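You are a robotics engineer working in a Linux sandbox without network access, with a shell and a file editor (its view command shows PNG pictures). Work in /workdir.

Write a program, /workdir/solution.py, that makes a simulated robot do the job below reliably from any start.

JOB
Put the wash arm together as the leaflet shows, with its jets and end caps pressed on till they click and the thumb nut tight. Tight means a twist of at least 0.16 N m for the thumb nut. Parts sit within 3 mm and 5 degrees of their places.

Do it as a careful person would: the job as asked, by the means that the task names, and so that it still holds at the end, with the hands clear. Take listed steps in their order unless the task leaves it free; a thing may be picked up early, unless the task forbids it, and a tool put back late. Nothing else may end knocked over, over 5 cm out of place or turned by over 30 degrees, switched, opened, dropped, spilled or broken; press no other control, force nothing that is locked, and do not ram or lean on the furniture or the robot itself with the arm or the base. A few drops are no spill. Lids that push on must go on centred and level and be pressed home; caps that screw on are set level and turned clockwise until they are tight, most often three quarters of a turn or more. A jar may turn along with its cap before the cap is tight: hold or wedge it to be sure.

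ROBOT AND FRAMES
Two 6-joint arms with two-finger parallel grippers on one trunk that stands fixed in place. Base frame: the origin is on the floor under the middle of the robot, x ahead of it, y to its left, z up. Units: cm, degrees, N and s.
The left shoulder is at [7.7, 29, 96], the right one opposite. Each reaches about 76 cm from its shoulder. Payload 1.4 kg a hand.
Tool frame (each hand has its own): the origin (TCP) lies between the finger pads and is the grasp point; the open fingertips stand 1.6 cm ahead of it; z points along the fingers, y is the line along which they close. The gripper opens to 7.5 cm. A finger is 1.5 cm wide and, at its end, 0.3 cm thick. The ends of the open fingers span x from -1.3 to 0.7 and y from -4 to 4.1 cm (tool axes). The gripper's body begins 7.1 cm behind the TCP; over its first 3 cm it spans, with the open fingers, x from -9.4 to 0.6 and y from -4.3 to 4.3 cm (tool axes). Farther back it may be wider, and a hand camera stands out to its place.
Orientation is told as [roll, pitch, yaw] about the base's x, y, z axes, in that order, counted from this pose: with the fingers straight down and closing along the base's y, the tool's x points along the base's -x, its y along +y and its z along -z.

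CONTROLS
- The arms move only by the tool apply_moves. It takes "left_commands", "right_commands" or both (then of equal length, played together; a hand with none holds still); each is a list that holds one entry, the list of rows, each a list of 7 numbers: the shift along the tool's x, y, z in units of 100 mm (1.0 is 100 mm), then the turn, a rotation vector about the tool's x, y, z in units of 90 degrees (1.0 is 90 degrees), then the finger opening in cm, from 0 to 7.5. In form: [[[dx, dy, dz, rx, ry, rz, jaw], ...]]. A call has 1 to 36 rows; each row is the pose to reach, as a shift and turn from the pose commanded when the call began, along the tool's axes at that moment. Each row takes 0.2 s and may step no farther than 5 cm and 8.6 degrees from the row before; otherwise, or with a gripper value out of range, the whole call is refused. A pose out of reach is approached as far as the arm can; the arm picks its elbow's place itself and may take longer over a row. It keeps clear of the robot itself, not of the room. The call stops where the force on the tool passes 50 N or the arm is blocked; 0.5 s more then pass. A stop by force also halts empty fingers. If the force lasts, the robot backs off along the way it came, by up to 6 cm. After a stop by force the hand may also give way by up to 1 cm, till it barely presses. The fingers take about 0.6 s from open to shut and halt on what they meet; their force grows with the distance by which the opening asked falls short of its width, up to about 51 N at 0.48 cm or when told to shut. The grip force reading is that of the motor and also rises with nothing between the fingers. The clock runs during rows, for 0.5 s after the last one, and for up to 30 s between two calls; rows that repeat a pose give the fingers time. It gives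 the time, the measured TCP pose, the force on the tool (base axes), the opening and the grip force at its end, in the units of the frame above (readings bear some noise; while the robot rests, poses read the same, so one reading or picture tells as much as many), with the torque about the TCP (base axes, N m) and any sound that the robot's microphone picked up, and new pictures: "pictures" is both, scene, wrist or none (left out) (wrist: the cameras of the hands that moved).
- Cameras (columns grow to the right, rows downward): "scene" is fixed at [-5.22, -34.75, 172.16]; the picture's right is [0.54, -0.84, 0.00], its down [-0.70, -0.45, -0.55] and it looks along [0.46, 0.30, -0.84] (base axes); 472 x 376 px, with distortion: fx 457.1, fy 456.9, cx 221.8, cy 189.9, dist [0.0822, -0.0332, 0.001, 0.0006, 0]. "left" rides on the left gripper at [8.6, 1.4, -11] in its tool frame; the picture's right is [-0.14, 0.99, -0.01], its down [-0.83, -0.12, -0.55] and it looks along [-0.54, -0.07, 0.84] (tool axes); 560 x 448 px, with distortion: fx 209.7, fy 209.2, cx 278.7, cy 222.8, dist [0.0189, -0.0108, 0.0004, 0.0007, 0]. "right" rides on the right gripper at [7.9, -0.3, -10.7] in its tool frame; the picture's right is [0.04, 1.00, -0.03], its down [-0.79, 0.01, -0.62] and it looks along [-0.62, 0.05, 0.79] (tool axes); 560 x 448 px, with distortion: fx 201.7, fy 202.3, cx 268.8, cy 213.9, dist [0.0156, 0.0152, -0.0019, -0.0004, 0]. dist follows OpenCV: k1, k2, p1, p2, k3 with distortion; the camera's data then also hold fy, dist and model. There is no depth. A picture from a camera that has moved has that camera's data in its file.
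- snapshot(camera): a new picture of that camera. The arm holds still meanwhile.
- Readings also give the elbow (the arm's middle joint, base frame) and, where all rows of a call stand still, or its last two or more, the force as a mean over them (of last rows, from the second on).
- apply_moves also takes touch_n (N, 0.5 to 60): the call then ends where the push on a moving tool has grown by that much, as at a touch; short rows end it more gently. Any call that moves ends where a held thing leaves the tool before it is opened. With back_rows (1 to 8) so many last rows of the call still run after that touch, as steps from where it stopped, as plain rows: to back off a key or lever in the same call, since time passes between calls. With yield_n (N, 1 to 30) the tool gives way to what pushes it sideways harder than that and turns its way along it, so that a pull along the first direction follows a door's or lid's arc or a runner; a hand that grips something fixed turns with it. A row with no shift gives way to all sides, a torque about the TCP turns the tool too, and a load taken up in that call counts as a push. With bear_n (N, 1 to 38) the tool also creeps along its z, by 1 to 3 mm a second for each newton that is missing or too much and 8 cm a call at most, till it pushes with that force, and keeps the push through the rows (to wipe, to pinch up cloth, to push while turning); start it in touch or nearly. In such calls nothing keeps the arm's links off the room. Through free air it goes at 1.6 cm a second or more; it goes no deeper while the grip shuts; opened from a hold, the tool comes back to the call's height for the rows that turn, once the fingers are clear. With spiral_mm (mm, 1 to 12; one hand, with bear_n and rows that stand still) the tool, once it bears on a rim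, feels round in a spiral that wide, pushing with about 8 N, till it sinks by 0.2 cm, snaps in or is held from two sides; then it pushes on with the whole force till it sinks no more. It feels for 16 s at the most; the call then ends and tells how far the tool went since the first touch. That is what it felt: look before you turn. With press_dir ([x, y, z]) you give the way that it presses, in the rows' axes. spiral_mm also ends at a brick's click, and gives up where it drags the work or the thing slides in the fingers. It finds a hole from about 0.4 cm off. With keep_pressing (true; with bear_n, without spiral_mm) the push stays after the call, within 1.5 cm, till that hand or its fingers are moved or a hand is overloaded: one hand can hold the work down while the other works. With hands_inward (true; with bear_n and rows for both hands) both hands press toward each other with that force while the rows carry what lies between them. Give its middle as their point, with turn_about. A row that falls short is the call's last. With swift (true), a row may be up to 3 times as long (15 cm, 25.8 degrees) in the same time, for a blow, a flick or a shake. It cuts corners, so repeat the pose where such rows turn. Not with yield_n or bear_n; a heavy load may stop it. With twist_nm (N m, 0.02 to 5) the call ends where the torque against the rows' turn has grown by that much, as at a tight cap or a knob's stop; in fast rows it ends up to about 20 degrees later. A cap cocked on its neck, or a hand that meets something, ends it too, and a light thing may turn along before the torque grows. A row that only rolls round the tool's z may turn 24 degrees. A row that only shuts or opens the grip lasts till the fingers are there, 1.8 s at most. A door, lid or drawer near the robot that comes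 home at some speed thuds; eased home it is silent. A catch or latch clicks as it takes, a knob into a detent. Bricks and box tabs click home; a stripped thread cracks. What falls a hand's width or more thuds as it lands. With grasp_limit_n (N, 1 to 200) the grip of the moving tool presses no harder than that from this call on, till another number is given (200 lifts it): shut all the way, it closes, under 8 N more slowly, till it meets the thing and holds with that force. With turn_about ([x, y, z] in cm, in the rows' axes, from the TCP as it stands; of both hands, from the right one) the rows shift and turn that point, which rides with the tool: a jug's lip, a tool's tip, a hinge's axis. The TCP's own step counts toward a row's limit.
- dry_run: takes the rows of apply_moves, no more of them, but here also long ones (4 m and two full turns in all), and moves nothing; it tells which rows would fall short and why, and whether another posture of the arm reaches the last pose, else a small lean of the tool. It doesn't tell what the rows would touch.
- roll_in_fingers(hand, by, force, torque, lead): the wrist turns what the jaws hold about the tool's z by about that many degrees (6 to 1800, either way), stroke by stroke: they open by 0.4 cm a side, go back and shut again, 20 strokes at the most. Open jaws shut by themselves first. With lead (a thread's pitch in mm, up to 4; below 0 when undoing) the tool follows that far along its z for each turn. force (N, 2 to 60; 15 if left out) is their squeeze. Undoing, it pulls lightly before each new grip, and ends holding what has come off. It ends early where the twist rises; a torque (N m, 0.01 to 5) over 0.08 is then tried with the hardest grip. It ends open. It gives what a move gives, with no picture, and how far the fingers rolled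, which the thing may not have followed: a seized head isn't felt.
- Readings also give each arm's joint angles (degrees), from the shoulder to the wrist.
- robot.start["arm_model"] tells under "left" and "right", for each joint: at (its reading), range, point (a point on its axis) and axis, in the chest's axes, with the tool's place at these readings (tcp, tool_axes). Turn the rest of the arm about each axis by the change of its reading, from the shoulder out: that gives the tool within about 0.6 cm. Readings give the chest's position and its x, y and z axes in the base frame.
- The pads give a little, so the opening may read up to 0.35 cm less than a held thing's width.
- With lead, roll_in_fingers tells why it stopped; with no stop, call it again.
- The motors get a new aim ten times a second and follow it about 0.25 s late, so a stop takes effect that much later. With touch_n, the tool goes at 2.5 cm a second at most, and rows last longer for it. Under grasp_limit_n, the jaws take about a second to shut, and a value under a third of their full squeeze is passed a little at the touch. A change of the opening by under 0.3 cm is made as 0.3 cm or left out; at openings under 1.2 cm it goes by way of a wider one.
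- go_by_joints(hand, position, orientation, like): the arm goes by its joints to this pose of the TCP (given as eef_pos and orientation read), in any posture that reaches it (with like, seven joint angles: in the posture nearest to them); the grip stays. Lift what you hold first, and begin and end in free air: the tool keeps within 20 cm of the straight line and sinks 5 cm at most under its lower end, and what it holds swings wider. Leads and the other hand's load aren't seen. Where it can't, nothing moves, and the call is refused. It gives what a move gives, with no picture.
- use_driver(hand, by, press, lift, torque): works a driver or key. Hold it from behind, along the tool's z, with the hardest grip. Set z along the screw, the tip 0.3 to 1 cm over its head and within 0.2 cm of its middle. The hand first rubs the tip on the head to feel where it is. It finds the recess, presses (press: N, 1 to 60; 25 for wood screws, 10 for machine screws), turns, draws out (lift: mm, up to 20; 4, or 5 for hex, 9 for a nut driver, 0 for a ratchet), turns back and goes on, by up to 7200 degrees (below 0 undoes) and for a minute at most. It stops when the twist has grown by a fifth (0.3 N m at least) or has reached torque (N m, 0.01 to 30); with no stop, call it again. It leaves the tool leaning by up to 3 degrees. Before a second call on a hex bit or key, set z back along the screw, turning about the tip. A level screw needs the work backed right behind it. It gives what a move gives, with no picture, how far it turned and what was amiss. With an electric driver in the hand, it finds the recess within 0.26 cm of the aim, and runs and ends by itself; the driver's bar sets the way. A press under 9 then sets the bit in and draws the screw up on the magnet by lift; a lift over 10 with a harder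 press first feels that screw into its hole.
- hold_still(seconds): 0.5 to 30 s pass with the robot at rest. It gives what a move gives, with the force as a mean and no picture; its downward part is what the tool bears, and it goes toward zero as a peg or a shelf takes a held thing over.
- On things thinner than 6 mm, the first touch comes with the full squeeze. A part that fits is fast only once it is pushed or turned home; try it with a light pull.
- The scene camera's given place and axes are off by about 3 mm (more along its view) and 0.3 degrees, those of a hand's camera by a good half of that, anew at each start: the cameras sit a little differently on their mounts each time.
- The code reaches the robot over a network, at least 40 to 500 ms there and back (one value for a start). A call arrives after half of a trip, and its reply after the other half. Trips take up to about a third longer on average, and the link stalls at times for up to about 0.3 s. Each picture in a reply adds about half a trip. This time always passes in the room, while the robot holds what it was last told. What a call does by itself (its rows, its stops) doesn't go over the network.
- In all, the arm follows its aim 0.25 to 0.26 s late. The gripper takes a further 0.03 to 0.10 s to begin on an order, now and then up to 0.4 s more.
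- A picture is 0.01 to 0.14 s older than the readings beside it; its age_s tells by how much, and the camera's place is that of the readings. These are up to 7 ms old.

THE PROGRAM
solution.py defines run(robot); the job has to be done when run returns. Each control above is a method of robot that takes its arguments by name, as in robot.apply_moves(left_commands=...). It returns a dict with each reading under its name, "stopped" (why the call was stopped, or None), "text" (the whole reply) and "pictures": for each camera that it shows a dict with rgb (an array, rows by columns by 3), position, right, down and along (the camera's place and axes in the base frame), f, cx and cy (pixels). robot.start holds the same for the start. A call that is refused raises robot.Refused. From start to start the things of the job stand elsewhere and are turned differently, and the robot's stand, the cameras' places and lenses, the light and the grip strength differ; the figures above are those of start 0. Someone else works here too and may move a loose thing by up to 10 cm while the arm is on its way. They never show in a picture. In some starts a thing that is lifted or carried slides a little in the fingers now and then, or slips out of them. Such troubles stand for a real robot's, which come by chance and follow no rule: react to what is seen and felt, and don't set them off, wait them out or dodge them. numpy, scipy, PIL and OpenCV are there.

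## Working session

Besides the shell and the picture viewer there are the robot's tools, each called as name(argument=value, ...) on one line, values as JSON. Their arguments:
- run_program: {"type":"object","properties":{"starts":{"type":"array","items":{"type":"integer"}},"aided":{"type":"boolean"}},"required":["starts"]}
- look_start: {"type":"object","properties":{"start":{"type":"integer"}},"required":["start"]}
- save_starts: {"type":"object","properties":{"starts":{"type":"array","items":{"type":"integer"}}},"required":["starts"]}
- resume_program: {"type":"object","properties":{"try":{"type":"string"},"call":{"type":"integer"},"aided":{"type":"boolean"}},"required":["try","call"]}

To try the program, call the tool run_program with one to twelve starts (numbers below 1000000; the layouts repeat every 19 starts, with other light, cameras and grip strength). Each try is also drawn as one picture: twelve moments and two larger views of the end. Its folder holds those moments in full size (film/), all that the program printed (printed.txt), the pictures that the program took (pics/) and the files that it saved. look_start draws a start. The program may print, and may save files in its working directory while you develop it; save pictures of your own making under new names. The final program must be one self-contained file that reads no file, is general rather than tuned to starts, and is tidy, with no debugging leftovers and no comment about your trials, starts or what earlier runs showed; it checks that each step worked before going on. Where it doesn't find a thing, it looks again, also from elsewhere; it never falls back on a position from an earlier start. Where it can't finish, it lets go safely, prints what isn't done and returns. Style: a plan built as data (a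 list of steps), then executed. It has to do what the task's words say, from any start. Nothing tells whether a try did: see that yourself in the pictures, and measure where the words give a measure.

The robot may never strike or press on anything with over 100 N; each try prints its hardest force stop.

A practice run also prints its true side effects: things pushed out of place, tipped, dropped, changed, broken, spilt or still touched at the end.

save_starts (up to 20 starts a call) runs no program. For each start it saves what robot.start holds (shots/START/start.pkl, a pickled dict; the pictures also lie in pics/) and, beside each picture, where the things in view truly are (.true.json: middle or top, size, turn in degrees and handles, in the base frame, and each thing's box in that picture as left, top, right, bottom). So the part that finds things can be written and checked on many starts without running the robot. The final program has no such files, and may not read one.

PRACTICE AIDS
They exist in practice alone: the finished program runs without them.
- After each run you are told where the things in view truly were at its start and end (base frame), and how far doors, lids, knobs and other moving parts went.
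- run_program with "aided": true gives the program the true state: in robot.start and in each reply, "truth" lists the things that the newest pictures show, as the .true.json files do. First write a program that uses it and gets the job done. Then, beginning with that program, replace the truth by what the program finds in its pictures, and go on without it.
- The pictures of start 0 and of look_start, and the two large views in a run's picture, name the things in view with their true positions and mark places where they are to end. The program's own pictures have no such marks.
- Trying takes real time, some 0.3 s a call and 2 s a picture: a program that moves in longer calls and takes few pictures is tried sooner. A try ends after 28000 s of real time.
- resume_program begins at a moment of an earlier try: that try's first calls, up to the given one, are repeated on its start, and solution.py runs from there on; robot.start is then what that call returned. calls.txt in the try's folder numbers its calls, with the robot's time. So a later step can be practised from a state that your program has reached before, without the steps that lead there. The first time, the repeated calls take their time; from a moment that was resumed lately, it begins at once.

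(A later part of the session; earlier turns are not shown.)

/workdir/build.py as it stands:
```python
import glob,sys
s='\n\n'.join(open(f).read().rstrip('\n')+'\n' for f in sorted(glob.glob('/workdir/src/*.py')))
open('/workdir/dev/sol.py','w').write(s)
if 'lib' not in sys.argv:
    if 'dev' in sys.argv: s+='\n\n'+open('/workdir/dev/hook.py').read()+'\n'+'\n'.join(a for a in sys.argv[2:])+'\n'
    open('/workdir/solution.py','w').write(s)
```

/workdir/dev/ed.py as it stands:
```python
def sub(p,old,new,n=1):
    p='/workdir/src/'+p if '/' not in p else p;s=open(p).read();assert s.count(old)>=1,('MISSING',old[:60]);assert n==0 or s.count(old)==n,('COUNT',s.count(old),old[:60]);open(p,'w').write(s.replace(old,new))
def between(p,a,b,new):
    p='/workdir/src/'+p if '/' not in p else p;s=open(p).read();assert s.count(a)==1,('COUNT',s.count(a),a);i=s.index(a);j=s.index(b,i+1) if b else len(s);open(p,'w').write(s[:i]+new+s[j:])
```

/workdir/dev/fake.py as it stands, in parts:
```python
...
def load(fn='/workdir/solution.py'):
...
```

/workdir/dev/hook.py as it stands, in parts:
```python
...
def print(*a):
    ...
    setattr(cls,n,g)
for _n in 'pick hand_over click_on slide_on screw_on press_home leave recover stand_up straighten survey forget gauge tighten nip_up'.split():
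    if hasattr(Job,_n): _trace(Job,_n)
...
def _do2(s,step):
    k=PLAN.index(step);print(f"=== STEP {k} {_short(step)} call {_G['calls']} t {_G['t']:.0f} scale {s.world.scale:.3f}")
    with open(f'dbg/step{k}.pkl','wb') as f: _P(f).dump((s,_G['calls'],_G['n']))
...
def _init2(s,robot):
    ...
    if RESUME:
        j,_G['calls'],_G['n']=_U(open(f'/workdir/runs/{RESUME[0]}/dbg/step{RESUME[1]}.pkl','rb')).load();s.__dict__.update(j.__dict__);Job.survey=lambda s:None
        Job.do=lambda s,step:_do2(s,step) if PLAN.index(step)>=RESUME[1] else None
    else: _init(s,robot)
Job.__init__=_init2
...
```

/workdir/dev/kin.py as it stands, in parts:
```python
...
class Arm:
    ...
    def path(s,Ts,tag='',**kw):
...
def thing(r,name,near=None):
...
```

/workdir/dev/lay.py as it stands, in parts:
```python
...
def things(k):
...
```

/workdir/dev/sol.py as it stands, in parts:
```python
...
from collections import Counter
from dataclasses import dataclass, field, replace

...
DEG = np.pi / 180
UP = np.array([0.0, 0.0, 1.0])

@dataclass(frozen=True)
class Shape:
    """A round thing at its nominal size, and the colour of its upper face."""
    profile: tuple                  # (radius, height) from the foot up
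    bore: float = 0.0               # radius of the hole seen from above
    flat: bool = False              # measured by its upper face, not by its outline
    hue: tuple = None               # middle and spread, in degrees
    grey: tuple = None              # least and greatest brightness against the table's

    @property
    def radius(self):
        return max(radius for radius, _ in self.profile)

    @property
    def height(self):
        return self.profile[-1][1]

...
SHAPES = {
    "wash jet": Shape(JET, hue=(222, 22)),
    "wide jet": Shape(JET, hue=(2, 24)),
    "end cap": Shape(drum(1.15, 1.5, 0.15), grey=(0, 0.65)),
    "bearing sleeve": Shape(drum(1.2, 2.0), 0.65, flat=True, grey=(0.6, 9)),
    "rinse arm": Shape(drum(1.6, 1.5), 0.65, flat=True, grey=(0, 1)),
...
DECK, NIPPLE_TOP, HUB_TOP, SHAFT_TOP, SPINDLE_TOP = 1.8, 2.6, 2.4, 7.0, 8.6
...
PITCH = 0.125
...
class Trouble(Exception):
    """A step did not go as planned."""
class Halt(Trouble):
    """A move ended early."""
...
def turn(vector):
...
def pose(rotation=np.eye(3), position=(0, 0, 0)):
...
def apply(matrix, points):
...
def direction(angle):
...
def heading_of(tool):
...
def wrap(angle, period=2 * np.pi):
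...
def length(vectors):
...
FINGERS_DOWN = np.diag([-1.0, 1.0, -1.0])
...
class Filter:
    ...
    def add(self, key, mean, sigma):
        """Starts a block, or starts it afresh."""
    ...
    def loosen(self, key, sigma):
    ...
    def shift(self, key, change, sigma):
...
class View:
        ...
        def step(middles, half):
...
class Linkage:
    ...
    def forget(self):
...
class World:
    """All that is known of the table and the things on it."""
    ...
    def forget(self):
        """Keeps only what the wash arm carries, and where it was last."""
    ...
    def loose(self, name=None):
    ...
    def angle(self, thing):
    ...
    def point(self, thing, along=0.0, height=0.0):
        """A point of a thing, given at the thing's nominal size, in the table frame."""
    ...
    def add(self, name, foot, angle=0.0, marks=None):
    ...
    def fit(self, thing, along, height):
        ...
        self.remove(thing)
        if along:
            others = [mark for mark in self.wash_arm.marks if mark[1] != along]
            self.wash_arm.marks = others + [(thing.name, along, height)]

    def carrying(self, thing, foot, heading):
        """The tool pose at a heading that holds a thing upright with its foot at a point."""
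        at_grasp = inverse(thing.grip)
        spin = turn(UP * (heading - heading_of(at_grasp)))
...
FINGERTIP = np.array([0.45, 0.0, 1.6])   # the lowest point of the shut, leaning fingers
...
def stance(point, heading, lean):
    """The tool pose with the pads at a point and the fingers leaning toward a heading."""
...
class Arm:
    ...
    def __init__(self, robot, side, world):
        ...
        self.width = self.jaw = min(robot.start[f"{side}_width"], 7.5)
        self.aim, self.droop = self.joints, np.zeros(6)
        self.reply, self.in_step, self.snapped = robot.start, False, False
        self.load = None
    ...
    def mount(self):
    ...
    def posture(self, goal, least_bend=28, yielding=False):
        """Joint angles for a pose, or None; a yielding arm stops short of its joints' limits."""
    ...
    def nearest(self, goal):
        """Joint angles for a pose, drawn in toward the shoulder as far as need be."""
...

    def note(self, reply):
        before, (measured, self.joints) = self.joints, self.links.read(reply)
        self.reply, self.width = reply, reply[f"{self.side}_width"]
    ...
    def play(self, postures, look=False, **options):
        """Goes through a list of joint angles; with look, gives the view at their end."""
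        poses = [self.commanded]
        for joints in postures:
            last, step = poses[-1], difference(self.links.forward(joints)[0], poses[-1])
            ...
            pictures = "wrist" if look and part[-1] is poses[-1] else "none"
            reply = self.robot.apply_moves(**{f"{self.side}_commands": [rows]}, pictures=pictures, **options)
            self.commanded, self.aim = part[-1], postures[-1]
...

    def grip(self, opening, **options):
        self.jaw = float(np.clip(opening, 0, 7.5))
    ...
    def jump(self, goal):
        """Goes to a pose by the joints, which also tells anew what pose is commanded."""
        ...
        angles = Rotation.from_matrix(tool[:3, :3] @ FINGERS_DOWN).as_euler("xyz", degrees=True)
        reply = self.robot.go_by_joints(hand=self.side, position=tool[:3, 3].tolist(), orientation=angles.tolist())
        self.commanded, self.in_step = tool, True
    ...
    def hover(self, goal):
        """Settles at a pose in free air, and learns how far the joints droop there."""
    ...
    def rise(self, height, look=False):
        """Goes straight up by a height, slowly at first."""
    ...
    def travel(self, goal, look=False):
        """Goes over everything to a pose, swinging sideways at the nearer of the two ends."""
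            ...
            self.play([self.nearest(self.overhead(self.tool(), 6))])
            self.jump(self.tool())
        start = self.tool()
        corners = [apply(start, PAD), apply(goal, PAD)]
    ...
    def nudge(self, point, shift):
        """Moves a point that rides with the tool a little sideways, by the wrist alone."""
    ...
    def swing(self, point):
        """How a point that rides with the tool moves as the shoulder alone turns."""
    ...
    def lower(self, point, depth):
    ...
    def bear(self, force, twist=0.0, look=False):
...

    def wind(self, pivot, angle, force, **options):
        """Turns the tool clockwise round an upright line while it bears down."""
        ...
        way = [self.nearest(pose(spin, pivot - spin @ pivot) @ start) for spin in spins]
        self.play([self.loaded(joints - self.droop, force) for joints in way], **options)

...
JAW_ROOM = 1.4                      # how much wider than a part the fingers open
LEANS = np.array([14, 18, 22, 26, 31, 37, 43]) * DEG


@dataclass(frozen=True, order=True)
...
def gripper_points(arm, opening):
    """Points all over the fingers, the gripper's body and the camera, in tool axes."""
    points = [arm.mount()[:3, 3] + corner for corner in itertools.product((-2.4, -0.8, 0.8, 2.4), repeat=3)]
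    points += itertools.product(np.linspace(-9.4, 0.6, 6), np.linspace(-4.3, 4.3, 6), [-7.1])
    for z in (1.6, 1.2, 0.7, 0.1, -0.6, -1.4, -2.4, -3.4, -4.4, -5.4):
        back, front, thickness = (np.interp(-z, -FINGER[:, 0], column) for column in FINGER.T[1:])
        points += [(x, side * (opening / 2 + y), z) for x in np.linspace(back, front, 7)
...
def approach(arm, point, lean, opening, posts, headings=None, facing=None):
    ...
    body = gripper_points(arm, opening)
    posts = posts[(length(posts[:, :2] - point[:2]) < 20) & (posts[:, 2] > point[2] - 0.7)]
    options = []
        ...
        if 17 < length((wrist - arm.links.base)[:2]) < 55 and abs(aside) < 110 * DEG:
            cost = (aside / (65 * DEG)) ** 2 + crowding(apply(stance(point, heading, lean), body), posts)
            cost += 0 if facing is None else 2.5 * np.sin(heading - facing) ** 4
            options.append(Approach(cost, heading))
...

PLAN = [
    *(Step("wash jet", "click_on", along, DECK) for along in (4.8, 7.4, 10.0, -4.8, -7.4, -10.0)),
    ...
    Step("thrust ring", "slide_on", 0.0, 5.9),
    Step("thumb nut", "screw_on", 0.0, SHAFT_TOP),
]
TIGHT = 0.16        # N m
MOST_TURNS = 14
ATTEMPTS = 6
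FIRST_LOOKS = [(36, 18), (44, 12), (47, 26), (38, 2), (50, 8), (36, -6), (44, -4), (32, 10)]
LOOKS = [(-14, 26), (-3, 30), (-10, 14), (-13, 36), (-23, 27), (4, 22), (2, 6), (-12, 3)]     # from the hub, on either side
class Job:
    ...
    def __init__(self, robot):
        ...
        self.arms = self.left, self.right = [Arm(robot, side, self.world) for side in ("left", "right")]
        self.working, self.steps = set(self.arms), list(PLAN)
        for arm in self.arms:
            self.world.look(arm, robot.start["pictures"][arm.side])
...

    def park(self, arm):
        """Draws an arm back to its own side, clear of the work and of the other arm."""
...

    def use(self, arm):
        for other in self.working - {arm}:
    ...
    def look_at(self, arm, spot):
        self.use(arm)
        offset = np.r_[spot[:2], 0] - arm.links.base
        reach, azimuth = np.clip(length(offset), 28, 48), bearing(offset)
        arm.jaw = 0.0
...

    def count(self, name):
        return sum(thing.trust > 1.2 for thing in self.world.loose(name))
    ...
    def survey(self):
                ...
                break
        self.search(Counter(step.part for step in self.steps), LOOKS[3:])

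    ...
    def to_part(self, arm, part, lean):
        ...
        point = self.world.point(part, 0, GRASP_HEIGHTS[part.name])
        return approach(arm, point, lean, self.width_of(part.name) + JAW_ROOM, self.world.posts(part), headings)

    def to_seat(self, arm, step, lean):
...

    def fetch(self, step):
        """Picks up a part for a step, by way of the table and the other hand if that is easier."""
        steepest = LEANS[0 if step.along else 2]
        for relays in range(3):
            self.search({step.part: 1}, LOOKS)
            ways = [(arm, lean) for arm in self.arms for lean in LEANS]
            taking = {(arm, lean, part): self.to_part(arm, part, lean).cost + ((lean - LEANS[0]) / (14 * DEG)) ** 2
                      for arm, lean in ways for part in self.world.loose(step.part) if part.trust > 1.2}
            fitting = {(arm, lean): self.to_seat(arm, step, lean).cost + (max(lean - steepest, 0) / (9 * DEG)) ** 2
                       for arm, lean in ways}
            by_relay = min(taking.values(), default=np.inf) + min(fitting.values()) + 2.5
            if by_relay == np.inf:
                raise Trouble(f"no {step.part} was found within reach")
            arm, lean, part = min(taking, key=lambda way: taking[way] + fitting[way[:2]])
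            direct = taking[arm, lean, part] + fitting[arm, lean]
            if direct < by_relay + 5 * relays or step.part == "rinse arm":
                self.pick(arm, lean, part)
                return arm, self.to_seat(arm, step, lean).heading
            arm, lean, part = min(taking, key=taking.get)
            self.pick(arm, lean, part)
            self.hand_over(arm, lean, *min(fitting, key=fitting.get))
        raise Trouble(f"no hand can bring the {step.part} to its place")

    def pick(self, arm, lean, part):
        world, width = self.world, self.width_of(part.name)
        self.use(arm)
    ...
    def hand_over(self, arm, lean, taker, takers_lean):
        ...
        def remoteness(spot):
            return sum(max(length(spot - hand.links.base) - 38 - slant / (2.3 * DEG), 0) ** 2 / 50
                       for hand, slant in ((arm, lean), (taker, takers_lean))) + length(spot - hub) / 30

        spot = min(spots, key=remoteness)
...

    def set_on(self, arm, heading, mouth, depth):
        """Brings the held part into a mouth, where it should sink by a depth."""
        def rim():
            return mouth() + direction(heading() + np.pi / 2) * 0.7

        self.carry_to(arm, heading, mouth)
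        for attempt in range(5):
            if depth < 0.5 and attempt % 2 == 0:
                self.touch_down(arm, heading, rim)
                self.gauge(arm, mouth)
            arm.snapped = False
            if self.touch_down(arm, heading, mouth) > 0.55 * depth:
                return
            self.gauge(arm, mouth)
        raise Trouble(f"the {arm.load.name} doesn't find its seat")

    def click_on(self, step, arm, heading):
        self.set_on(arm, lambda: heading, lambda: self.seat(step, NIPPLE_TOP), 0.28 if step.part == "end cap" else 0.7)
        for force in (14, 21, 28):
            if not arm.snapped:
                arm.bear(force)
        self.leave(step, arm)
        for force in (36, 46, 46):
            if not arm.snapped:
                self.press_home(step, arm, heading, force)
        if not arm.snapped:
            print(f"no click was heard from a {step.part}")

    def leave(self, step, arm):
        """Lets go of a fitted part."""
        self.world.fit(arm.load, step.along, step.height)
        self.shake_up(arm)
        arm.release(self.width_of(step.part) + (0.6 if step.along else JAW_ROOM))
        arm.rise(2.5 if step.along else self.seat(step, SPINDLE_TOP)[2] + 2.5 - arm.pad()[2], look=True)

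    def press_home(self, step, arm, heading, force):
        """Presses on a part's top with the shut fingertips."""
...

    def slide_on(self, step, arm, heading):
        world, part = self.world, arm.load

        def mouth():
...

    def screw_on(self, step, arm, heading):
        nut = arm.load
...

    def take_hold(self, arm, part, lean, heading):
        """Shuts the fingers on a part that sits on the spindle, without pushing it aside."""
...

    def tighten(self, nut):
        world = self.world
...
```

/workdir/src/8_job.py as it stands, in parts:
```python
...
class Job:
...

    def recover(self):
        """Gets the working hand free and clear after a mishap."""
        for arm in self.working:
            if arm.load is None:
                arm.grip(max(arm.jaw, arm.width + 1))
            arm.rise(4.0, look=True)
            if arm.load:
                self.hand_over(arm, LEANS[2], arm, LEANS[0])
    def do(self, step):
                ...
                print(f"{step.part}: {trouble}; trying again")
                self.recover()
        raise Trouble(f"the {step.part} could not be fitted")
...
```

View /workdir/v/a.png

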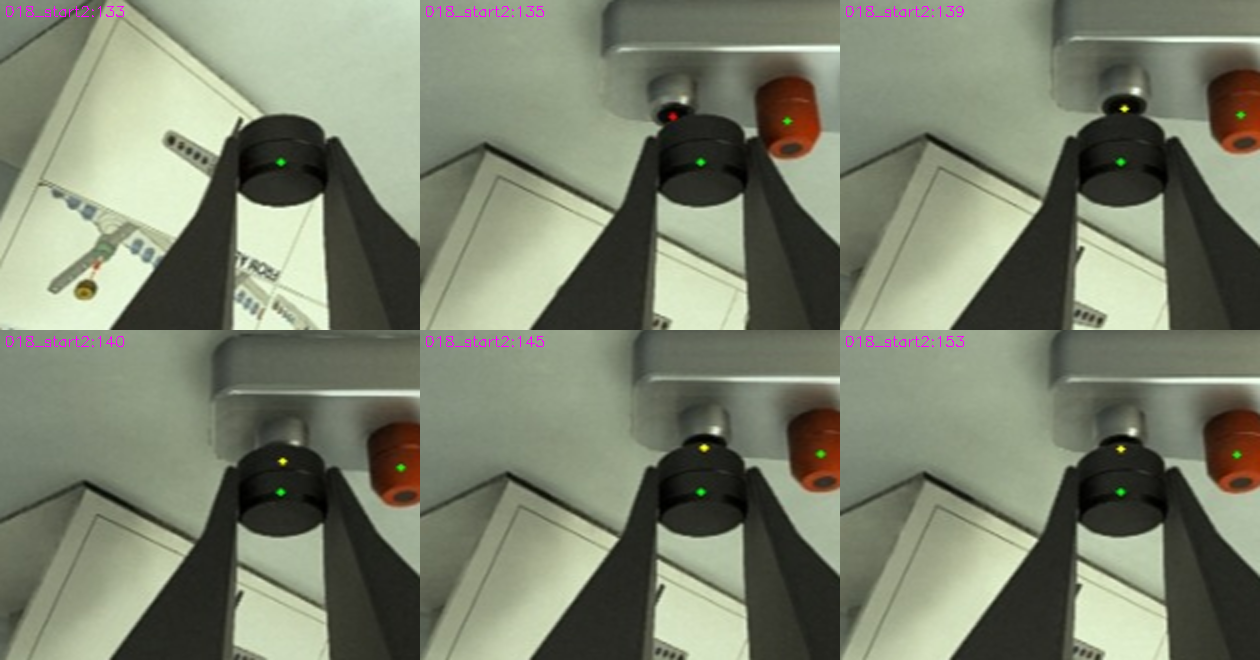

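```bash
cd /workdir && cp -r src src_bak5 && python3 - <<'E'
import sys;sys.path.insert(0,'dev')
from ed import *
# ---- planner
sub('7_plan.py','''LEANS = np.array([14, 18, 22, 26, 31, 37, 43]) * DEG
''','''LEANS = np.array([14, 18, 22, 26, 31, 37, 43]) * DEG
STAND = 20.0                        # how far ahead a low hand has to stay of the robot's stand
''')
sub('7_plan.py','''    """Points all over the fingers, the gripper's body and the camera, in tool axes."""''','''    """Points all over the fingers, the gripper's body, the wrist and the camera, in tool axes."""''')
sub('7_plan.py','''np.linspace(-4.3, 4.3, 6), [-7.1])
''','''np.linspace(-4.3, 4.3, 6), [-7.1])
    points += itertools.product((-7.4, -1.4), (-3, 3), (-13, -19, -25))
''')
sub('7_plan.py','''point[:2]) < 20) &''','''point[:2]) < 20 + posts[:, 3]) &''')
sub('7_plan.py','''            cost = (aside / (65 * DEG)) ** 2 + crowding(apply(stance(point, heading, lean), body), posts)
''','''            hand = apply(stance(point, heading, lean), body)
            cost = (aside / (65 * DEG)) ** 2 + crowding(hand, posts) + 2 * max(STAND - hand[:, 0].min(), 0) ** 2
''')
# ---- arm
sub('6_arm.py','''        self.aim, self.droop = self.joints, np.zeros(6)
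''','''        self.aim, self.droop, self.trail = self.joints, np.zeros(6), [self.joints]
''')
sub('6_arm.py','''    def note(self, reply):
''','''    def call(self, control, **arguments):
        try:
            return getattr(self.robot, control)(**arguments)
        except self.robot.Refused as refusal:
            raise Halt(f"a move was refused: {refusal}") from None

    def note(self, reply):
''')
sub('6_arm.py','''        poses = [self.commanded]
''','''        poses, self.trail = [self.commanded], [self.aim, *postures]
''')
sub('6_arm.py','''self.robot.apply_moves(**{f"{self.side}_commands": [rows]}, pictures=pictures, **options)''','''self.call("apply_moves", **{f"{self.side}_commands": [rows]}, pictures=pictures, **options)''')
sub('6_arm.py','''self.robot.go_by_joints(hand=self.side,''','''self.call("go_by_joints", hand=self.side,''')
sub('6_arm.py','''            self.jump(self.tool())
''','''            with suppress(Halt):
                self.jump(self.tool())
''')
sub('6_arm.py','''    def grip(self, opening''','''    def back_off(self):
        """Goes a little way back along the last move."""
        reached = np.argmin(length(np.array(self.trail) - self.joints))
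        self.play(self.trail[reached::-1][:4])

    def grip(self, opening''')
sub('6_arm.py','''def wind(self, pivot, angle, force, **options):''','''def wind(self, pivot, angle, force):''')
sub('6_arm.py','''for joints in way], **options)''','''for joints in way])''')
sub('1_head.py','''from dataclasses''','''from contextlib import suppress
from dataclasses''')
# ---- world
sub('5_world.py','''    @property
    def wash_arm(self):
        return next((thing for thing in self.things if thing.name == "wash arm"), None)
''','''    @property
    def wash_arm(self):
        return next((thing for thing in self.things if thing.name == "wash arm"), None)

    def mounted(self, name):
        return next(thing for thing in self.things if thing.name == name and thing.holder is self.wash_arm)
''')
sub('5_world.py','''        if along:
            others = [mark for mark in self.wash_arm.marks if mark[1] != along]
            self.wash_arm.marks = others + [(thing.name, along, height)]
''','''        if along:
            self.mark((thing.name, along, height))

    def mark(self, mark):
        """Notes what now shows at a place along the wash arm."""
        self.wash_arm.marks = [other for other in self.wash_arm.marks if other[1] != mark[1]] + [mark]
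''')
# ---- job
between('8_job.py','@dataclass(frozen=True)\nclass Step','PLAN = [','''@dataclass(frozen=True)
class Step:
    """One step of the leaflet; one that brings a new part tells where along and above the wash arm it goes."""
    part: str
    means: str
    along: float = 0.0
    height: float = None


''')
sub('8_job.py','''    Step("thumb nut", "screw_on", 0.0, SHAFT_TOP),
''','''    Step("rinse arm", "straighten"),
    Step("thumb nut", "start_on", 0.0, SPINDLE_TOP),
    Step("thumb nut", "tighten"),
    Step("rinse arm", "straighten"),
''')
sub('8_job.py','''ATTEMPTS = 6
''','''ATTEMPTS = 7
MISHAPS = (Trouble, ValueError, LookupError)
RIM = (0.0, 0.7)    # ahead of and beside a mouth, like the places where it is felt for
FEELERS = [RIM, (0, 0), (0, 0), RIM, (-0.2, 0), (0.2, 0), RIM, (0, -0.2), (0, 0.2)]
''')
sub('8_job.py','''        self.working, self.steps = set(self.arms), list(PLAN)
''','''        self.working, self.steps, self.doubts = set(self.arms), list(PLAN), []
        self.choice, self.failures, self.turned = (), Counter(), 0.0
''')
between('8_job.py','    def park(self, arm):','    def use(self, arm):','''    def resting_pose(self, arm):
        """Where an arm is drawn back on its own side, clear of the work and of the other arm."""
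        outward = np.sign(arm.links.base[1])
        room = self.world.point(self.wash_arm)[1] * outward + 15 if self.wash_arm else -6
        azimuth = outward * np.arcsin(np.clip(room / 22, -0.3, 0.42))
        return stance(arm.links.base + 16 * direction(azimuth) + 22 * UP, azimuth, 0)

    def park(self, arm):
        arm.travel(self.resting_pose(arm))
        self.working.discard(arm)

    def other(self, arm):
        return self.left if arm is self.right else self.right

''')
sub('8_job.py','''    def count(self, name):''','''    def wanted(self):
        return Counter(step.part for step in self.steps if step.height)

    def count(self, name):''')
sub('8_job.py','''self.search(Counter(step.part for step in self.steps), LOOKS[3:])''','''self.search(self.wanted(), LOOKS[3:])''')
sub('8_job.py','''        return approach(arm, point, lean, self.width_of(part.name) + JAW_ROOM, self.world.posts(part), headings)
''','''        resting = apply(self.resting_pose(self.other(arm)), [-4.4, 0, 0])
        posts = np.vstack([self.world.posts(part), np.r_[resting[:2], 40, 8]])
        return approach(arm, point, lean, self.width_of(part.name) + JAW_ROOM, posts, headings)
''')
between('8_job.py','    def fetch(self, step):','    def pick(self, arm','''    def fetch(self, step):
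        """Picks up a part for a step, by way of the table and the other hand if that is easier."""
        steepest = LEANS[0 if step.along else 2]
        for relays in range(3):
            self.search({step.part: 1}, LOOKS)
            ways = [(arm, lean) for arm in self.arms for lean in LEANS]
            taking = {(arm, lean, part): self.to_part(arm, part, lean).cost + ((lean - LEANS[0]) / (14 * DEG)) ** 2
                      + self.failures[arm, lean] + 2 * self.failures[arm, part]
                      for arm, lean in ways for part in self.world.loose(step.part) if part.trust > 1.2}
            fitting = {(arm, lean): self.to_seat(arm, step, lean).cost + (max(lean - steepest, 0) / (9 * DEG)) ** 2
                       for arm, lean in ways}
            by_relay = min(taking.values(), default=np.inf) + min(fitting.values()) + 2.5
            if by_relay == np.inf:
                raise Trouble(f"no {step.part} was found within reach")
            arm, lean, part = min(taking, key=lambda way: taking[way] + fitting[way[:2]])
            direct = taking[arm, lean, part] + fitting[arm, lean]
            if direct < by_relay + 5 * relays or step.part == "rinse arm":
                self.pick(arm, lean, part)
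                return arm, self.to_seat(arm, step, lean).heading
            arm, lean, part = min(taking, key=taking.get)
            self.pick(arm, lean, part)
            self.hand_over(arm, lean, *min(fitting, key=fitting.get))
        raise Trouble(f"no hand can bring the {step.part} to its place")

''')
sub('8_job.py','''        self.use(arm)
        heading = self.to_part(arm, part, lean).heading
''','''        self.use(arm)
        self.choice, heading = ((arm, lean), (arm, part)), self.to_part(arm, part, lean).heading
''')
sub('8_job.py','''            return sum(max(length(spot - hand.links.base) - 38 - slant / (2.3 * DEG), 0) ** 2 / 50
                       for hand, slant in ((arm, lean), (taker, takers_lean))) + length(spot - hub) / 30
''','''            stretch = sum(max(length(spot - hand.links.base) - 38 - slant / (2.3 * DEG), 0) ** 2 / 50
                          for hand, slant in ((arm, lean), (taker, takers_lean)))
            return stretch + length(spot - hub) / 30 + max(STAND + 13 - spot[0], 0) ** 2 / 2
''')
between('8_job.py','    def set_on(self, arm','    def leave(self, step','''    def set_on(self, arm, heading, mouth, depth):
        """Brings the held part into a mouth, where it should sink by a depth, and feels around if it doesn't."""
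        self.carry_to(arm, lambda: heading, mouth)
        drift = np.zeros(3)
        for feeler in [feeler for feeler in FEELERS if feeler != RIM or depth < 0.5]:
            offset = turn(UP * heading)[:, :2] @ feeler
            arm.snapped = False
            sunk = self.touch_down(arm, lambda: heading, lambda: mouth() + offset - drift)
            if arm.snapped or sunk > 0.55 * depth and feeler != RIM:
                return
            drift[:2] = np.clip(drift + 0.6 * (self.world.point(arm.load) - mouth() - offset), -0.3, 0.3)[:2]
            self.gauge(arm, mouth)
        raise Trouble(f"the {arm.load.name} doesn't find its seat")

    def click_on(self, step):
        arm, heading = self.fetch(step)
        bare = next(mark for mark in self.wash_arm.marks if mark[1] == step.along)
        self.set_on(arm, heading, lambda: self.seat(step, NIPPLE_TOP), 0.28 if step.part == "end cap" else 0.7)
        for force in (14, 21, 28):
            if not arm.snapped:
                arm.bear(force)
        self.leave(step, arm)
        for force in (36, 46, 46):
            if not arm.snapped:
                self.press_home(step, arm, force)
        if not arm.snapped:
            self.look_at(arm, self.seat(step))
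            if (step.part, step.along, step.height) in self.wash_arm.missed:
                self.world.mark(bare)
                raise Trouble(f"the {step.part} didn't stay on")
            self.doubts.append(f"no click was heard from one {step.part}")

''')
between('8_job.py','    def press_home(self, step','    def slide_on','''    def set_finger_on(self, step, arm):
        """Sets the shut fingertips on the top of a fitted part."""
        rotation = arm.tool()[:3, :3]

        def above(height):
            top = self.seat(step, step.height + SHAPES[step.part].height)
            return pose(rotation, top + height * UP - rotation @ FINGERTIP)

        arm.hover(above(1.6))
        arm.hover(above(0.7))
        for _ in range(3):
            tip = apply(arm.tool(), FINGERTIP)
            arc, miss = arm.swing(tip), apply(above(0.15), FINGERTIP) - tip
            gap = -miss[2]
            miss += arc / arc[2] * gap
            if length(miss) < 0.1:
                break
            arm.nudge(tip, miss)
        arm.lower(tip, gap + 0.2)
        arm.bear(5)
        self.shake_up(arm)

    def press_home(self, step, arm, force):
        """Presses on a part's top till it clicks."""
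        arm.grip(0)
        self.set_finger_on(step, arm)
        for share in (0.55, 0.8, 1.0):
            if not arm.snapped:
                arm.bear(share * force)
        arm.release(0)
        arm.rise(2.0, look=True)

''')
sub('8_job.py','''    def slide_on(self, step, arm, heading):
''','''    def slide_on(self, step):
        arm, heading = self.fetch(step)
''')
between('8_job.py','    def screw_on(self','    def take_hold','''    def straighten(self, step):
        """Checks that the rinse arm lies crosswise; if not, shuts the jaws on the line where it should lie."""
        world, rinse_arm = self.world, self.world.mounted(step.part)
        arm = min(self.arms, key=lambda arm: length(world.point(rinse_arm) - arm.links.base))
        self.use(arm)
        for _ in range(6):
            askew = self.skew(arm, rinse_arm)
            if abs(askew) < 2.5 * DEG:
                return
            goal = world.angle(rinse_arm) - np.clip(askew, -12 * DEG, 12 * DEG)
            heading = arm.azimuth(world.point(rinse_arm))
            heading += wrap(goal - heading, np.pi)
            arm.jaw = 7.5
            for move, height in (arm.travel, 4.0), (arm.hover, 2.0), (arm.hover, 0.0), (arm.hover, 0.0):
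                tube = world.point(rinse_arm, 0, GRASP_HEIGHTS[step.part]) - direction(heading) * 10.2 * world.scale
                move(stance(tube + height * UP, heading, LEANS[0]))
            arm.grip(1.5 * world.scale + 0.3)
            world.state.shift(rinse_arm, [0, 0, 0, goal - world.angle(rinse_arm)], [0, 0, 0, 2 * DEG])
            arm.grip(7.5)
            arm.rise(4.0)
        raise Trouble("the rinse arm doesn't stay crosswise")

    def skew(self, arm, rinse_arm):
        """Looks how far the rinse arm is from crosswise."""
        hub, arm.jaw = self.world.point(self.wash_arm), 0.0
        for back, height in (3, 13), (6, 15), (0, 17):
            azimuth = arm.azimuth(hub)
            self.world.state.loosen(rinse_arm, [0, 0, 0, (height - 10) * DEG])
            arm.travel(stance(hub - back * direction(azimuth) + height * UP, azimuth, LEANS[3]), look=True)
            if len(rinse_arm.seen) >= max(3, len(rinse_arm.missed)):
                break
        return wrap(self.world.state[rinse_arm][3] - np.pi / 2, np.pi)

    # ------------------------------------------------------------ the nut

    def start_on(self, step):
        arm, heading = self.fetch(step)
        self.set_on(arm, heading, lambda: self.seat(step), 0.45)
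        self.leave(replace(step, height=self.world.point(arm.load)[2] / self.world.scale), arm)

    def hold_down(self, arm):
        """Leaves a hand pressing on an end cap, so that the wash arm can't turn along; tells whether it could."""
        caps = [step for step in PLAN if step.part == "end cap"]
        ways = {(cap, lean): approach(arm, self.seat(cap, DECK + 2.3), lean, 0, self.world.posts())
                for cap in caps for lean in [*LEANS, 50 * DEG]}
        cap, lean = min(ways, key=lambda way: ways[way].cost + ((way[1] - LEANS[1]) / (18 * DEG)) ** 2)
        if ways[cap, lean].cost == np.inf:
            return False
        self.use(arm)
        arm.jaw = 0.0
        for height in (10, 6):
            arm.travel(stance(self.seat(cap, DECK + height), ways[cap, lean].heading, lean), look=True)
        self.set_finger_on(cap, arm)
        arm.bear(12, look=True)
        if length(apply(arm.tool(), FINGERTIP) - self.seat(cap, DECK + SHAPES[cap.part].height)) > 1.1:
            raise Trouble("the fingers slid off the end cap")
        return True

    def sweep(self, arm, lean, point):
        """The headings, in clockwise order, that an arm takes with ease round a point."""
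        other = self.other(arm)
        hand, others = gripper_points(arm, 6), cKDTree(apply(other.tool(), gripper_points(other, 0)))

        def easy(heading):
            tool = stance(point, heading, lean)
            return others.query(apply(tool, hand))[0].min() > 5 and arm.posture(tool, least_bend=40) is not None

        headings = arm.azimuth(point) + np.arange(85, -86, -10) * DEG
        return max((list(run) for fits, run in itertools.groupby(headings, easy) if fits), key=len, default=[])

''')
between('8_job.py','    def tighten(self, nut):',None,'''    def tighten(self, step):
        """Runs the nut down stroke by stroke while the other hand holds the wash arm."""
        world, nut = self.world, self.world.mounted(step.part)

        def middle():
            return world.point(nut, 0, GRASP_HEIGHTS[nut.name])

        arm = min(self.arms, key=lambda arm: length(middle() - arm.links.base))
        held = self.hold_down(self.other(arm))
        self.working.add(arm)
        if not held:
            self.use(arm)
        lean = max(LEANS, key=lambda lean: len(self.sweep(arm, lean, middle())) - lean / (5 * DEG))
        self.choice, spare = ("sweep",), self.failures["sweep"]
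        arm.jaw = opening = self.width_of(nut.name) + 2 * JAW_ROOM
        arm.travel(stance(middle() + 3 * UP, self.sweep(arm, lean, middle())[spare], lean), look=True)
        tight, most = False, self.turned + MOST_TURNS * 2 * np.pi
        while not tight and self.turned < most:
            headings = self.sweep(arm, lean, middle())
            headings = headings[spare:len(headings) - spare]
            stroke = headings[0] - headings[-1]
            back = [heading for heading in headings[::-1] if wrap(heading - heading_of(arm.tool())) > 15 * DEG]
            arm.play([arm.nearest(stance(middle(), heading, lean)) - arm.droop for heading in back])
            self.take_hold(arm, nut, lean, headings[0])
            arm.wind(middle(), stroke, 6 if self.turned < 4 * np.pi else 3)
            self.turned += stroke
            sinking = min(PITCH * stroke / (2 * np.pi), world.state[nut][2] - SHAFT_TOP * world.scale)
            world.state.shift(nut, [0, 0, -sinking, 0], [0, 0, 0.03, 0])
            tight = arm.twist() > 0.1 and self.nip_up(arm, 3 if held else 14)
            arm.release(opening)
        self.shake_up(arm, 8 * DEG)
        arm.rise(4.0, look=True)
        if held:
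            self.other(arm).release(0)
            self.other(arm).rise(4.0)
        if not tight:
            raise Trouble("the thumb nut doesn't get tight")
        if world.state[nut][2] > SHAFT_TOP * world.scale + 0.35:
            self.doubts.append("the thumb nut is tight but seems not to be right down")

    def nip_up(self, arm, force):
        """Twists the nut harder by degrees; tells whether it stood a twist that makes it tight."""
        arm.grip(0, grasp_limit_n=200)
        twists = []
        for twist in (0.35, 0.42, 0.49, 0.56, 0.63, 0.7):
            arm.bear(force, twist)
            twists.append(arm.twist())
            if sum(twist > TIGHT + 0.13 for twist in twists) >= 2:
                return True
        return np.median(twists) > TIGHT + 0.07

    # ------------------------------------------------------------ the whole

    def recover(self, mishap):
        """Gets the working hands free and clear after a mishap."""
        for arm in self.working:
            with suppress(*MISHAPS):
                if arm.load is None:
                    arm.release(max(arm.jaw, arm.width + 1))
            with suppress(*MISHAPS):
                arm.rise(4.0, look=True)
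            with suppress(*MISHAPS):
                if arm.load:
                    self.hand_over(arm, LEANS[2], arm, LEANS[0])

    def do(self, step):
        """Carries out a step, another way if it fails, and mapping the table anew if it fails again."""
        self.world.sought = set(self.wanted())
        self.failures.clear()
        for attempt in range(ATTEMPTS):
            try:
                self.choice = ()
                if attempt % 3 == 2:
                    self.forget()
                if not self.world.found:
                    self.survey()
                return getattr(self, step.means)(step)
            except MISHAPS as mishap:
                print(f"{step.part}: {mishap}")
                self.failures.update(self.choice)
                self.recover(mishap)
        raise Trouble(f"gave up on the {step.part}")


def run(robot):
    job = Job(robot)
    try:
        while job.steps:
            job.do(job.steps[0])
            job.steps.pop(0)
    except Trouble as trouble:
        undone = ", ".join(f"{step.means.replace('_', ' ')} {step.part}" for step in job.steps)
        print(f"Stopped: {trouble}. Not done: {undone}.")
    for doubt in job.doubts:
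        print(f"Not sure: {doubt}.")
    for arm in list(job.working):
        with suppress(*MISHAPS):
            job.park(arm)
''')
E
python3 build.py lib && python3 - <<'E'
import sys,pickle;sys.path.insert(0,'/workdir/dev')
from sol import *
class R: start=pickle.load(open('/workdir/shots/0/start.pkl','rb'))
job=Job(R);L,Rr=job.arms
hub=np.array([50,6,16.0])
for a,lean in ((-90,22),(-110,14),(-60,37)):
    cap=hub+15*direction(a*DEG)-4*UP;o=cKDTree(apply(stance(cap,Rr.azimuth(cap),lean*DEG),gripper_points(Rr,0)))
    for l in (14,30): print(a,lean,l,[(h,round(float(o.query(apply(stance(hub,L.azimuth(hub)+h*DEG,l*DEG),gripper_points(L,6)))[0].min()),1)) for h in range(80,-81,-20)])
def T(p,o): return pose(Rotation.from_euler('xyz',o,degrees=True).as_matrix()@FINGERS_DOWN,p)
for a,b in ((T([35.91,-14.85,81.5],[-2.9,-23.6,-52.9]),T([27.74,-23.89,96.37],[.7,-.2,15.9])),(T([39.19,-12.64,82.12],[0.1,-18.4,-55.4]),T([26.92,-21.29,97.19],[-.1,5.1,27.4]))):
    print(cKDTree(apply(b,gripper_points(Rr,0))).query(apply(a,gripper_points(L,3)))[0].min())
E
```

```text
-90 22 14 [(80, 3.7), (60, 3.7), (40, 3.7), (20, 2.8), (0, 2.1), (-20, 3.4), (-40, 3.8), (-60, 3.5), (-80, 2.2)]
-90 22 30 [(80, 2.7), (60, 3.6), (40, 3.9), (20, 3.7), (0, 4.5), (-20, 5.8), (-40, 6.9), (-60, 6.3), (-80, 4.9)]
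-110 14 14 [(80, 1.2), (60, 2.2), (40, 1.1), (20, 1.6), (0, 1.5), (-20, 0.6), (-40, 1.6), (-60, 2.8), (-80, 3.0)]
-110 14 30 [(80, 0.6), (60, 1.1), (40, 1.2), (20, 1.9), (0, 1.9), (-20, 2.4), (-40, 3.9), (-60, 5.0), (-80, 5.0)]
-60 37 14 [(80, 4.8), (60, 5.2), (40, 4.2), (20, 3.5), (0, 4.3), (-20, 4.2), (-40, 3.9), (-60, 3.9), (-80, 3.8)]
-60 37 30 [(80, 4.1), (60, 5.2), (40, 5.2), (20, 5.7), (0, 6.1), (-20, 7.1), (-40, 7.3), (-60, 6.0), (-80, 5.3)]
2.8953847992251784
2.224671418823516
```

```bash
cd /workdir && python3 - <<'E'
import sys;sys.path.insert(0,'dev')
from ed import *
sub('8_job.py','''        ways = {(cap, lean): approach(arm, self.seat(cap, DECK + 2.3), lean, 0, self.world.posts())
''','''        posts = np.vstack([self.world.posts(), np.r_[self.world.point(self.wash_arm)[:2], 40, 10.5]])
        ways = {(cap, lean): approach(arm, self.seat(cap, DECK + 2.7), lean, 0, posts)
''')
sub('8_job.py','''[0].min() > 5 and''','''[0].min() > 3 and''')
E
python3 build.py lib && cat > dev/h1.py <<'E'
import sys,pickle;sys.path.insert(0,'/workdir/dev')
from sol import *
from lay import things
for k in range(19):
    class R: start=pickle.load(open(f'/workdir/shots/{k}/start.pkl','rb'))
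    World.look=lambda *a:None
    job=Job(R);W=job.world;w=[t for t in things(k) if t['name']=='wash arm'][0]
    W.state.add('scale',w['size'][0]/35,[.01]);wa=W.add('wash arm',np.array(w['centre']),w['yaw']%180*DEG)
    for s in PLAN[:10]: W.mark((s.part,s.along,s.height))
    mid=W.point(wa,0,8.8);arm=min(job.arms,key=lambda a:length(mid-a.links.base));o=job.other(arm)
    def tr(goal,look=False): o.joints=o.nearest(goal)
    o.travel=tr;job.use=lambda a:None;o.bear=lambda *a,**k:None
    def sf(cap,a): a.joints=a.nearest(pose(a.tool()[:3,:3],job.seat(cap,3.3)-a.tool()[:3,:3]@FINGERTIP))
    job.set_finger_on=sf
    try: h=job.hold_down(o)
    except Trouble as t: h=t
    lean=max(LEANS,key=lambda lean:len(job.sweep(arm,lean,mid))-lean/(5*DEG));sw=np.degrees(job.sweep(arm,lean,mid)-arm.azimuth(mid))
    print(k,arm.side,h,'holder q',np.degrees(o.joints).round(),'lean %.0f'%np.degrees(np.arccos(-o.tool()[2,2])),'| lean',round(lean/DEG),sw[[0,-1]].round() if len(sw) else None)
E
python3 dev/h1.py
```

```text
0 left True holder q [ 18.  53.  75.  36.  56. -62.] lean 37 | lean 31 [ 65. -65.]
1 left True holder q [ 29.  56.  78.  11.  52. -41.] lean 50 | lean 14 [ 85. -85.]
2 left True holder q [ 13.  57.  73.  14.  52. -41.] lean 50 | lean 18 [ 75. -75.]
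3 left True holder q [ 37.  57.  71.  22.  57. -43.] lean 43 | lean 14 [ 55. -85.]
4 left True holder q [ 37.  47.  87.  14.  70. -28.] lean 37 | lean 14 [ 55. -85.]
5 left True holder q [32. 64. 55. 24. 90.  0.] lean 37 | lean 14 [ 85. -85.]
6 left True holder q [ 38.  74.  42.  20.  63. -24.] lean 50 | lean 14 [ 85. -85.]
7 right True holder q [ 11.  46.  90.  26.  50. -63.] lean 43 | lean 14 [ 55. -85.]
8 left True holder q [ 20.  41.  99.   9.  70. -29.] lean 37 | lean 37 [ 55. -55.]
9 left True holder q [ 35.  58.  69.  15.  67. -27.] lean 43 | lean 14 [ 65. -85.]
10 left True holder q [ 30.  56.  68.  29.  62. -44.] lean 37 | lean 14 [ 75. -85.]
11 left True holder q [ 23.  29. 119.   7.  61. -47.] lean 37 | lean 14 [ 65. -85.]
12 left True holder q [ 31.  33. 111.  10.  73. -30.] lean 31 | lean 14 [ 45. -85.]
13 left True holder q [ 23.  37. 107.   5.  70. -29.] lean 37 | lean 22 [ 45. -55.]
14 right True holder q [ 12.  39. 100.  25.  56. -64.] lean 37 | lean 26 [ 55. -65.]
15 left True holder q [ 30.  18. 140. -15.  90.   0.] lean 37 | lean 22 [ 45. -75.]
16 left True holder q [ 31.  47.  87.  21.  62. -45.] lean 37 | lean 14 [ 75. -85.]
17 left True holder q [ 37.  32. 119.  -8.  66. -28.] lean 43 | lean 14 [ 65. -85.]
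18 left True holder q [ 14.  48.  87.  27.  50. -63.] lean 43 | lean 14 [ 85. -85.]
```

```bash
cd /workdir && python3 - <<'E'
import sys;sys.path.insert(0,'dev')
from ed import *
sub('7_plan.py','''            hand = apply(stance(point, heading, lean), body)
            cost = (aside / (65 * DEG)) ** 2 + crowding(hand, posts) + 2 * max(STAND - hand[:, 0].min(), 0) ** 2
''','''            tool = stance(point, heading, lean)
            hand, camera = apply(tool, body), (tool @ arm.mount())[:3, 3]
            cost = (aside / (65 * DEG)) ** 2 + crowding(hand, posts)
            cost += 2 * max(STAND - hand[:, 0].min(), 0) ** 2 + 1.5 * max(5.5 - camera[2], 0) ** 2
''')
sub('8_job.py','''    def recover(self, mishap):
        """Gets the working hands free and clear after a mishap."""
        for arm in self.working:
''','''    def recover(self):
        """Gets the working hands free and clear after a mishap."""
        for arm in self.working:
            with suppress(*MISHAPS):
                if not arm.in_step:
                    arm.back_off()
''')
sub('8_job.py','self.recover(mishap)','self.recover()')
H='/workdir/dev/hook.py'
sub(H,"screw_on press_home","start_on hold_down press_home")
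sub(H,"k=PLAN.index(step);","k=[i for i,p in enumerate(PLAN) if p is step][0];")
sub(H,''';s.__dict__.update(j.__dict__);Job.survey=lambda s:None
        Job.do=lambda s,step:_do2(s,step) if PLAN.index(step)>=RESUME[1] else None
''',''';s.__dict__.update(dict(doubts=[],choice=(),failures=Counter(),turned=0.0),**j.__dict__);s.steps=PLAN[RESUME[-1]:]
''')
E
python3 build.py dev "RESUME=('018_start8',13,13)"; grep "=== STEP 13" runs/018_start{8,1,2,3,11}/trace.txt; python3 dev/h1.py | cut -d']' -f2 | tr '\n' ';'
```

```text
runs/018_start8/trace.txt:=== STEP 13 thumb nut@0.0 call 389 t 1007 scale 1.057
runs/018_start1/trace.txt:=== STEP 13 thumb nut@0.0 call 399 t 917 scale 0.934
runs/018_start2/trace.txt:=== STEP 13 thumb nut@0.0 call 722 t 1466 scale 1.027
runs/018_start3/trace.txt:=== STEP 13 thumb nut@0.0 call 423 t 976 scale 0.929
runs/018_start11/trace.txt:=== STEP 13 thumb nut@0.0 call 399 t 962 scale 0.972
 lean 37 | lean 31 [ 65. -65.; lean 50 | lean 14 [ 85. -85.; lean 50 | lean 18 [ 75. -75.; lean 43 | lean 14 [ 55. -85.; lean 37 | lean 14 [ 55. -85.; lean 37 | lean 14 [ 85. -85.; lean 50 | lean 14 [ 85. -85.; lean 43 | lean 14 [ 55. -85.; lean 37 | lean 37 [ 55. -55.; lean 43 | lean 14 [ 65. -85.; lean 37 | lean 14 [ 75. -85.; lean 37 | lean 14 [ 65. -85.; lean 31 | lean 14 [ 45. -85.; lean 37 | lean 22 [ 45. -55.; lean 37 | lean 26 [ 55. -65.; lean 37 | lean 22 [ 45. -75.; lean 37 | lean 14 [ 75. -85.; lean 43 | lean 14 [ 65. -85.; lean 43 | lean 14 [ 85. -85.;
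```

resume_program(try="018_start8", call=389, aided=true)

```text
start 8: the program ran to its end; ended at 1785 s after 288 calls; force stops 0; side effects: none; picture: runs/020_start8/film.png
truly, at the start (base frame, cm): wash arm middle [56.5, 6.1, 78.0], turned -109.0 degrees; bearing sleeve middle [46.4, 34.5, 74.9], turned 31.0 degrees; rinse arm middle [58.2, 40.7, 74.8], turned 87.0 degrees; thrust ring middle [55.9, 31.0, 74.4], turned 71.0 degrees; wash jet middle [43.8, -17.3, 74.8], turned 109.0 degrees; wash jet middle [36.2, -27.1, 74.8], turned 84.0 degrees; wash jet middle [47.5, -29.0, 74.8], turned 23.0 degrees; wash jet middle [52.5, -22.1, 74.8], turned 17.0 degrees; wash jet middle [49.7, -26.6, 74.8], turned -62.0 degrees; wash jet middle [37.2, -21.4, 74.8], turned 133.0 degrees; wide jet middle [52.8, -34.5, 74.8], turned 44.0 degrees; wide jet middle [46.5, -24.6, 74.8], turned 23.0 degrees; end cap middle [48.3, -18.3, 74.7], turned -159.0 degrees; end cap middle [57.1, -29.3, 74.7], turned -146.0 degrees; thumb nut middle [64.0, 34.0, 74.7], turned -108.0 degrees; jet tray middle [48.2, -25.2, 74.1], turned -111.0 degrees
truly, at the end (base frame, cm): wash arm middle [56.3, 6.0, 78.0], turned -109.0 degrees; bearing sleeve middle [56.3, 6.0, 77.3], turned -3.0 degrees; rinse arm middle [56.3, 6.0, 79.3], turned 71.0 degrees; thrust ring middle [56.3, 6.0, 80.4], turned 34.0 degrees; wash jet middle [57.9, 10.8, 76.3], turned 148.0 degrees; wash jet middle [58.7, 13.4, 76.3], turned 138.0 degrees; wash jet middle [52.9, -4.0, 76.3], turned 22.0 degrees; wash jet middle [54.6, 1.2, 76.3], turned 24.0 degrees; wash jet middle [53.8, -1.4, 76.3], turned -37.0 degrees; wash jet middle [59.6, 16.0, 76.3], turned 179.0 degrees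; wide jet middle [60.5, 18.6, 76.3], turned 100.0 degrees; wide jet middle [52.0, -6.6, 76.3], turned 12.0 degrees; end cap middle [61.5, 21.6, 76.2], turned -122.0 degrees; end cap middle [51.0, -9.6, 76.2], turned -153.0 degrees; thumb nut middle [56.3, 6.0, 81.9], turned 37.0 degrees; jet tray middle [48.2, -25.2, 74.1], turned -111.0 degrees
thumb nut: the thumb nut isn't where it was
thumb nut: the thumb nut isn't where it was
END calls 677 pics 257 t 1784 real 1107 cpu 17
```

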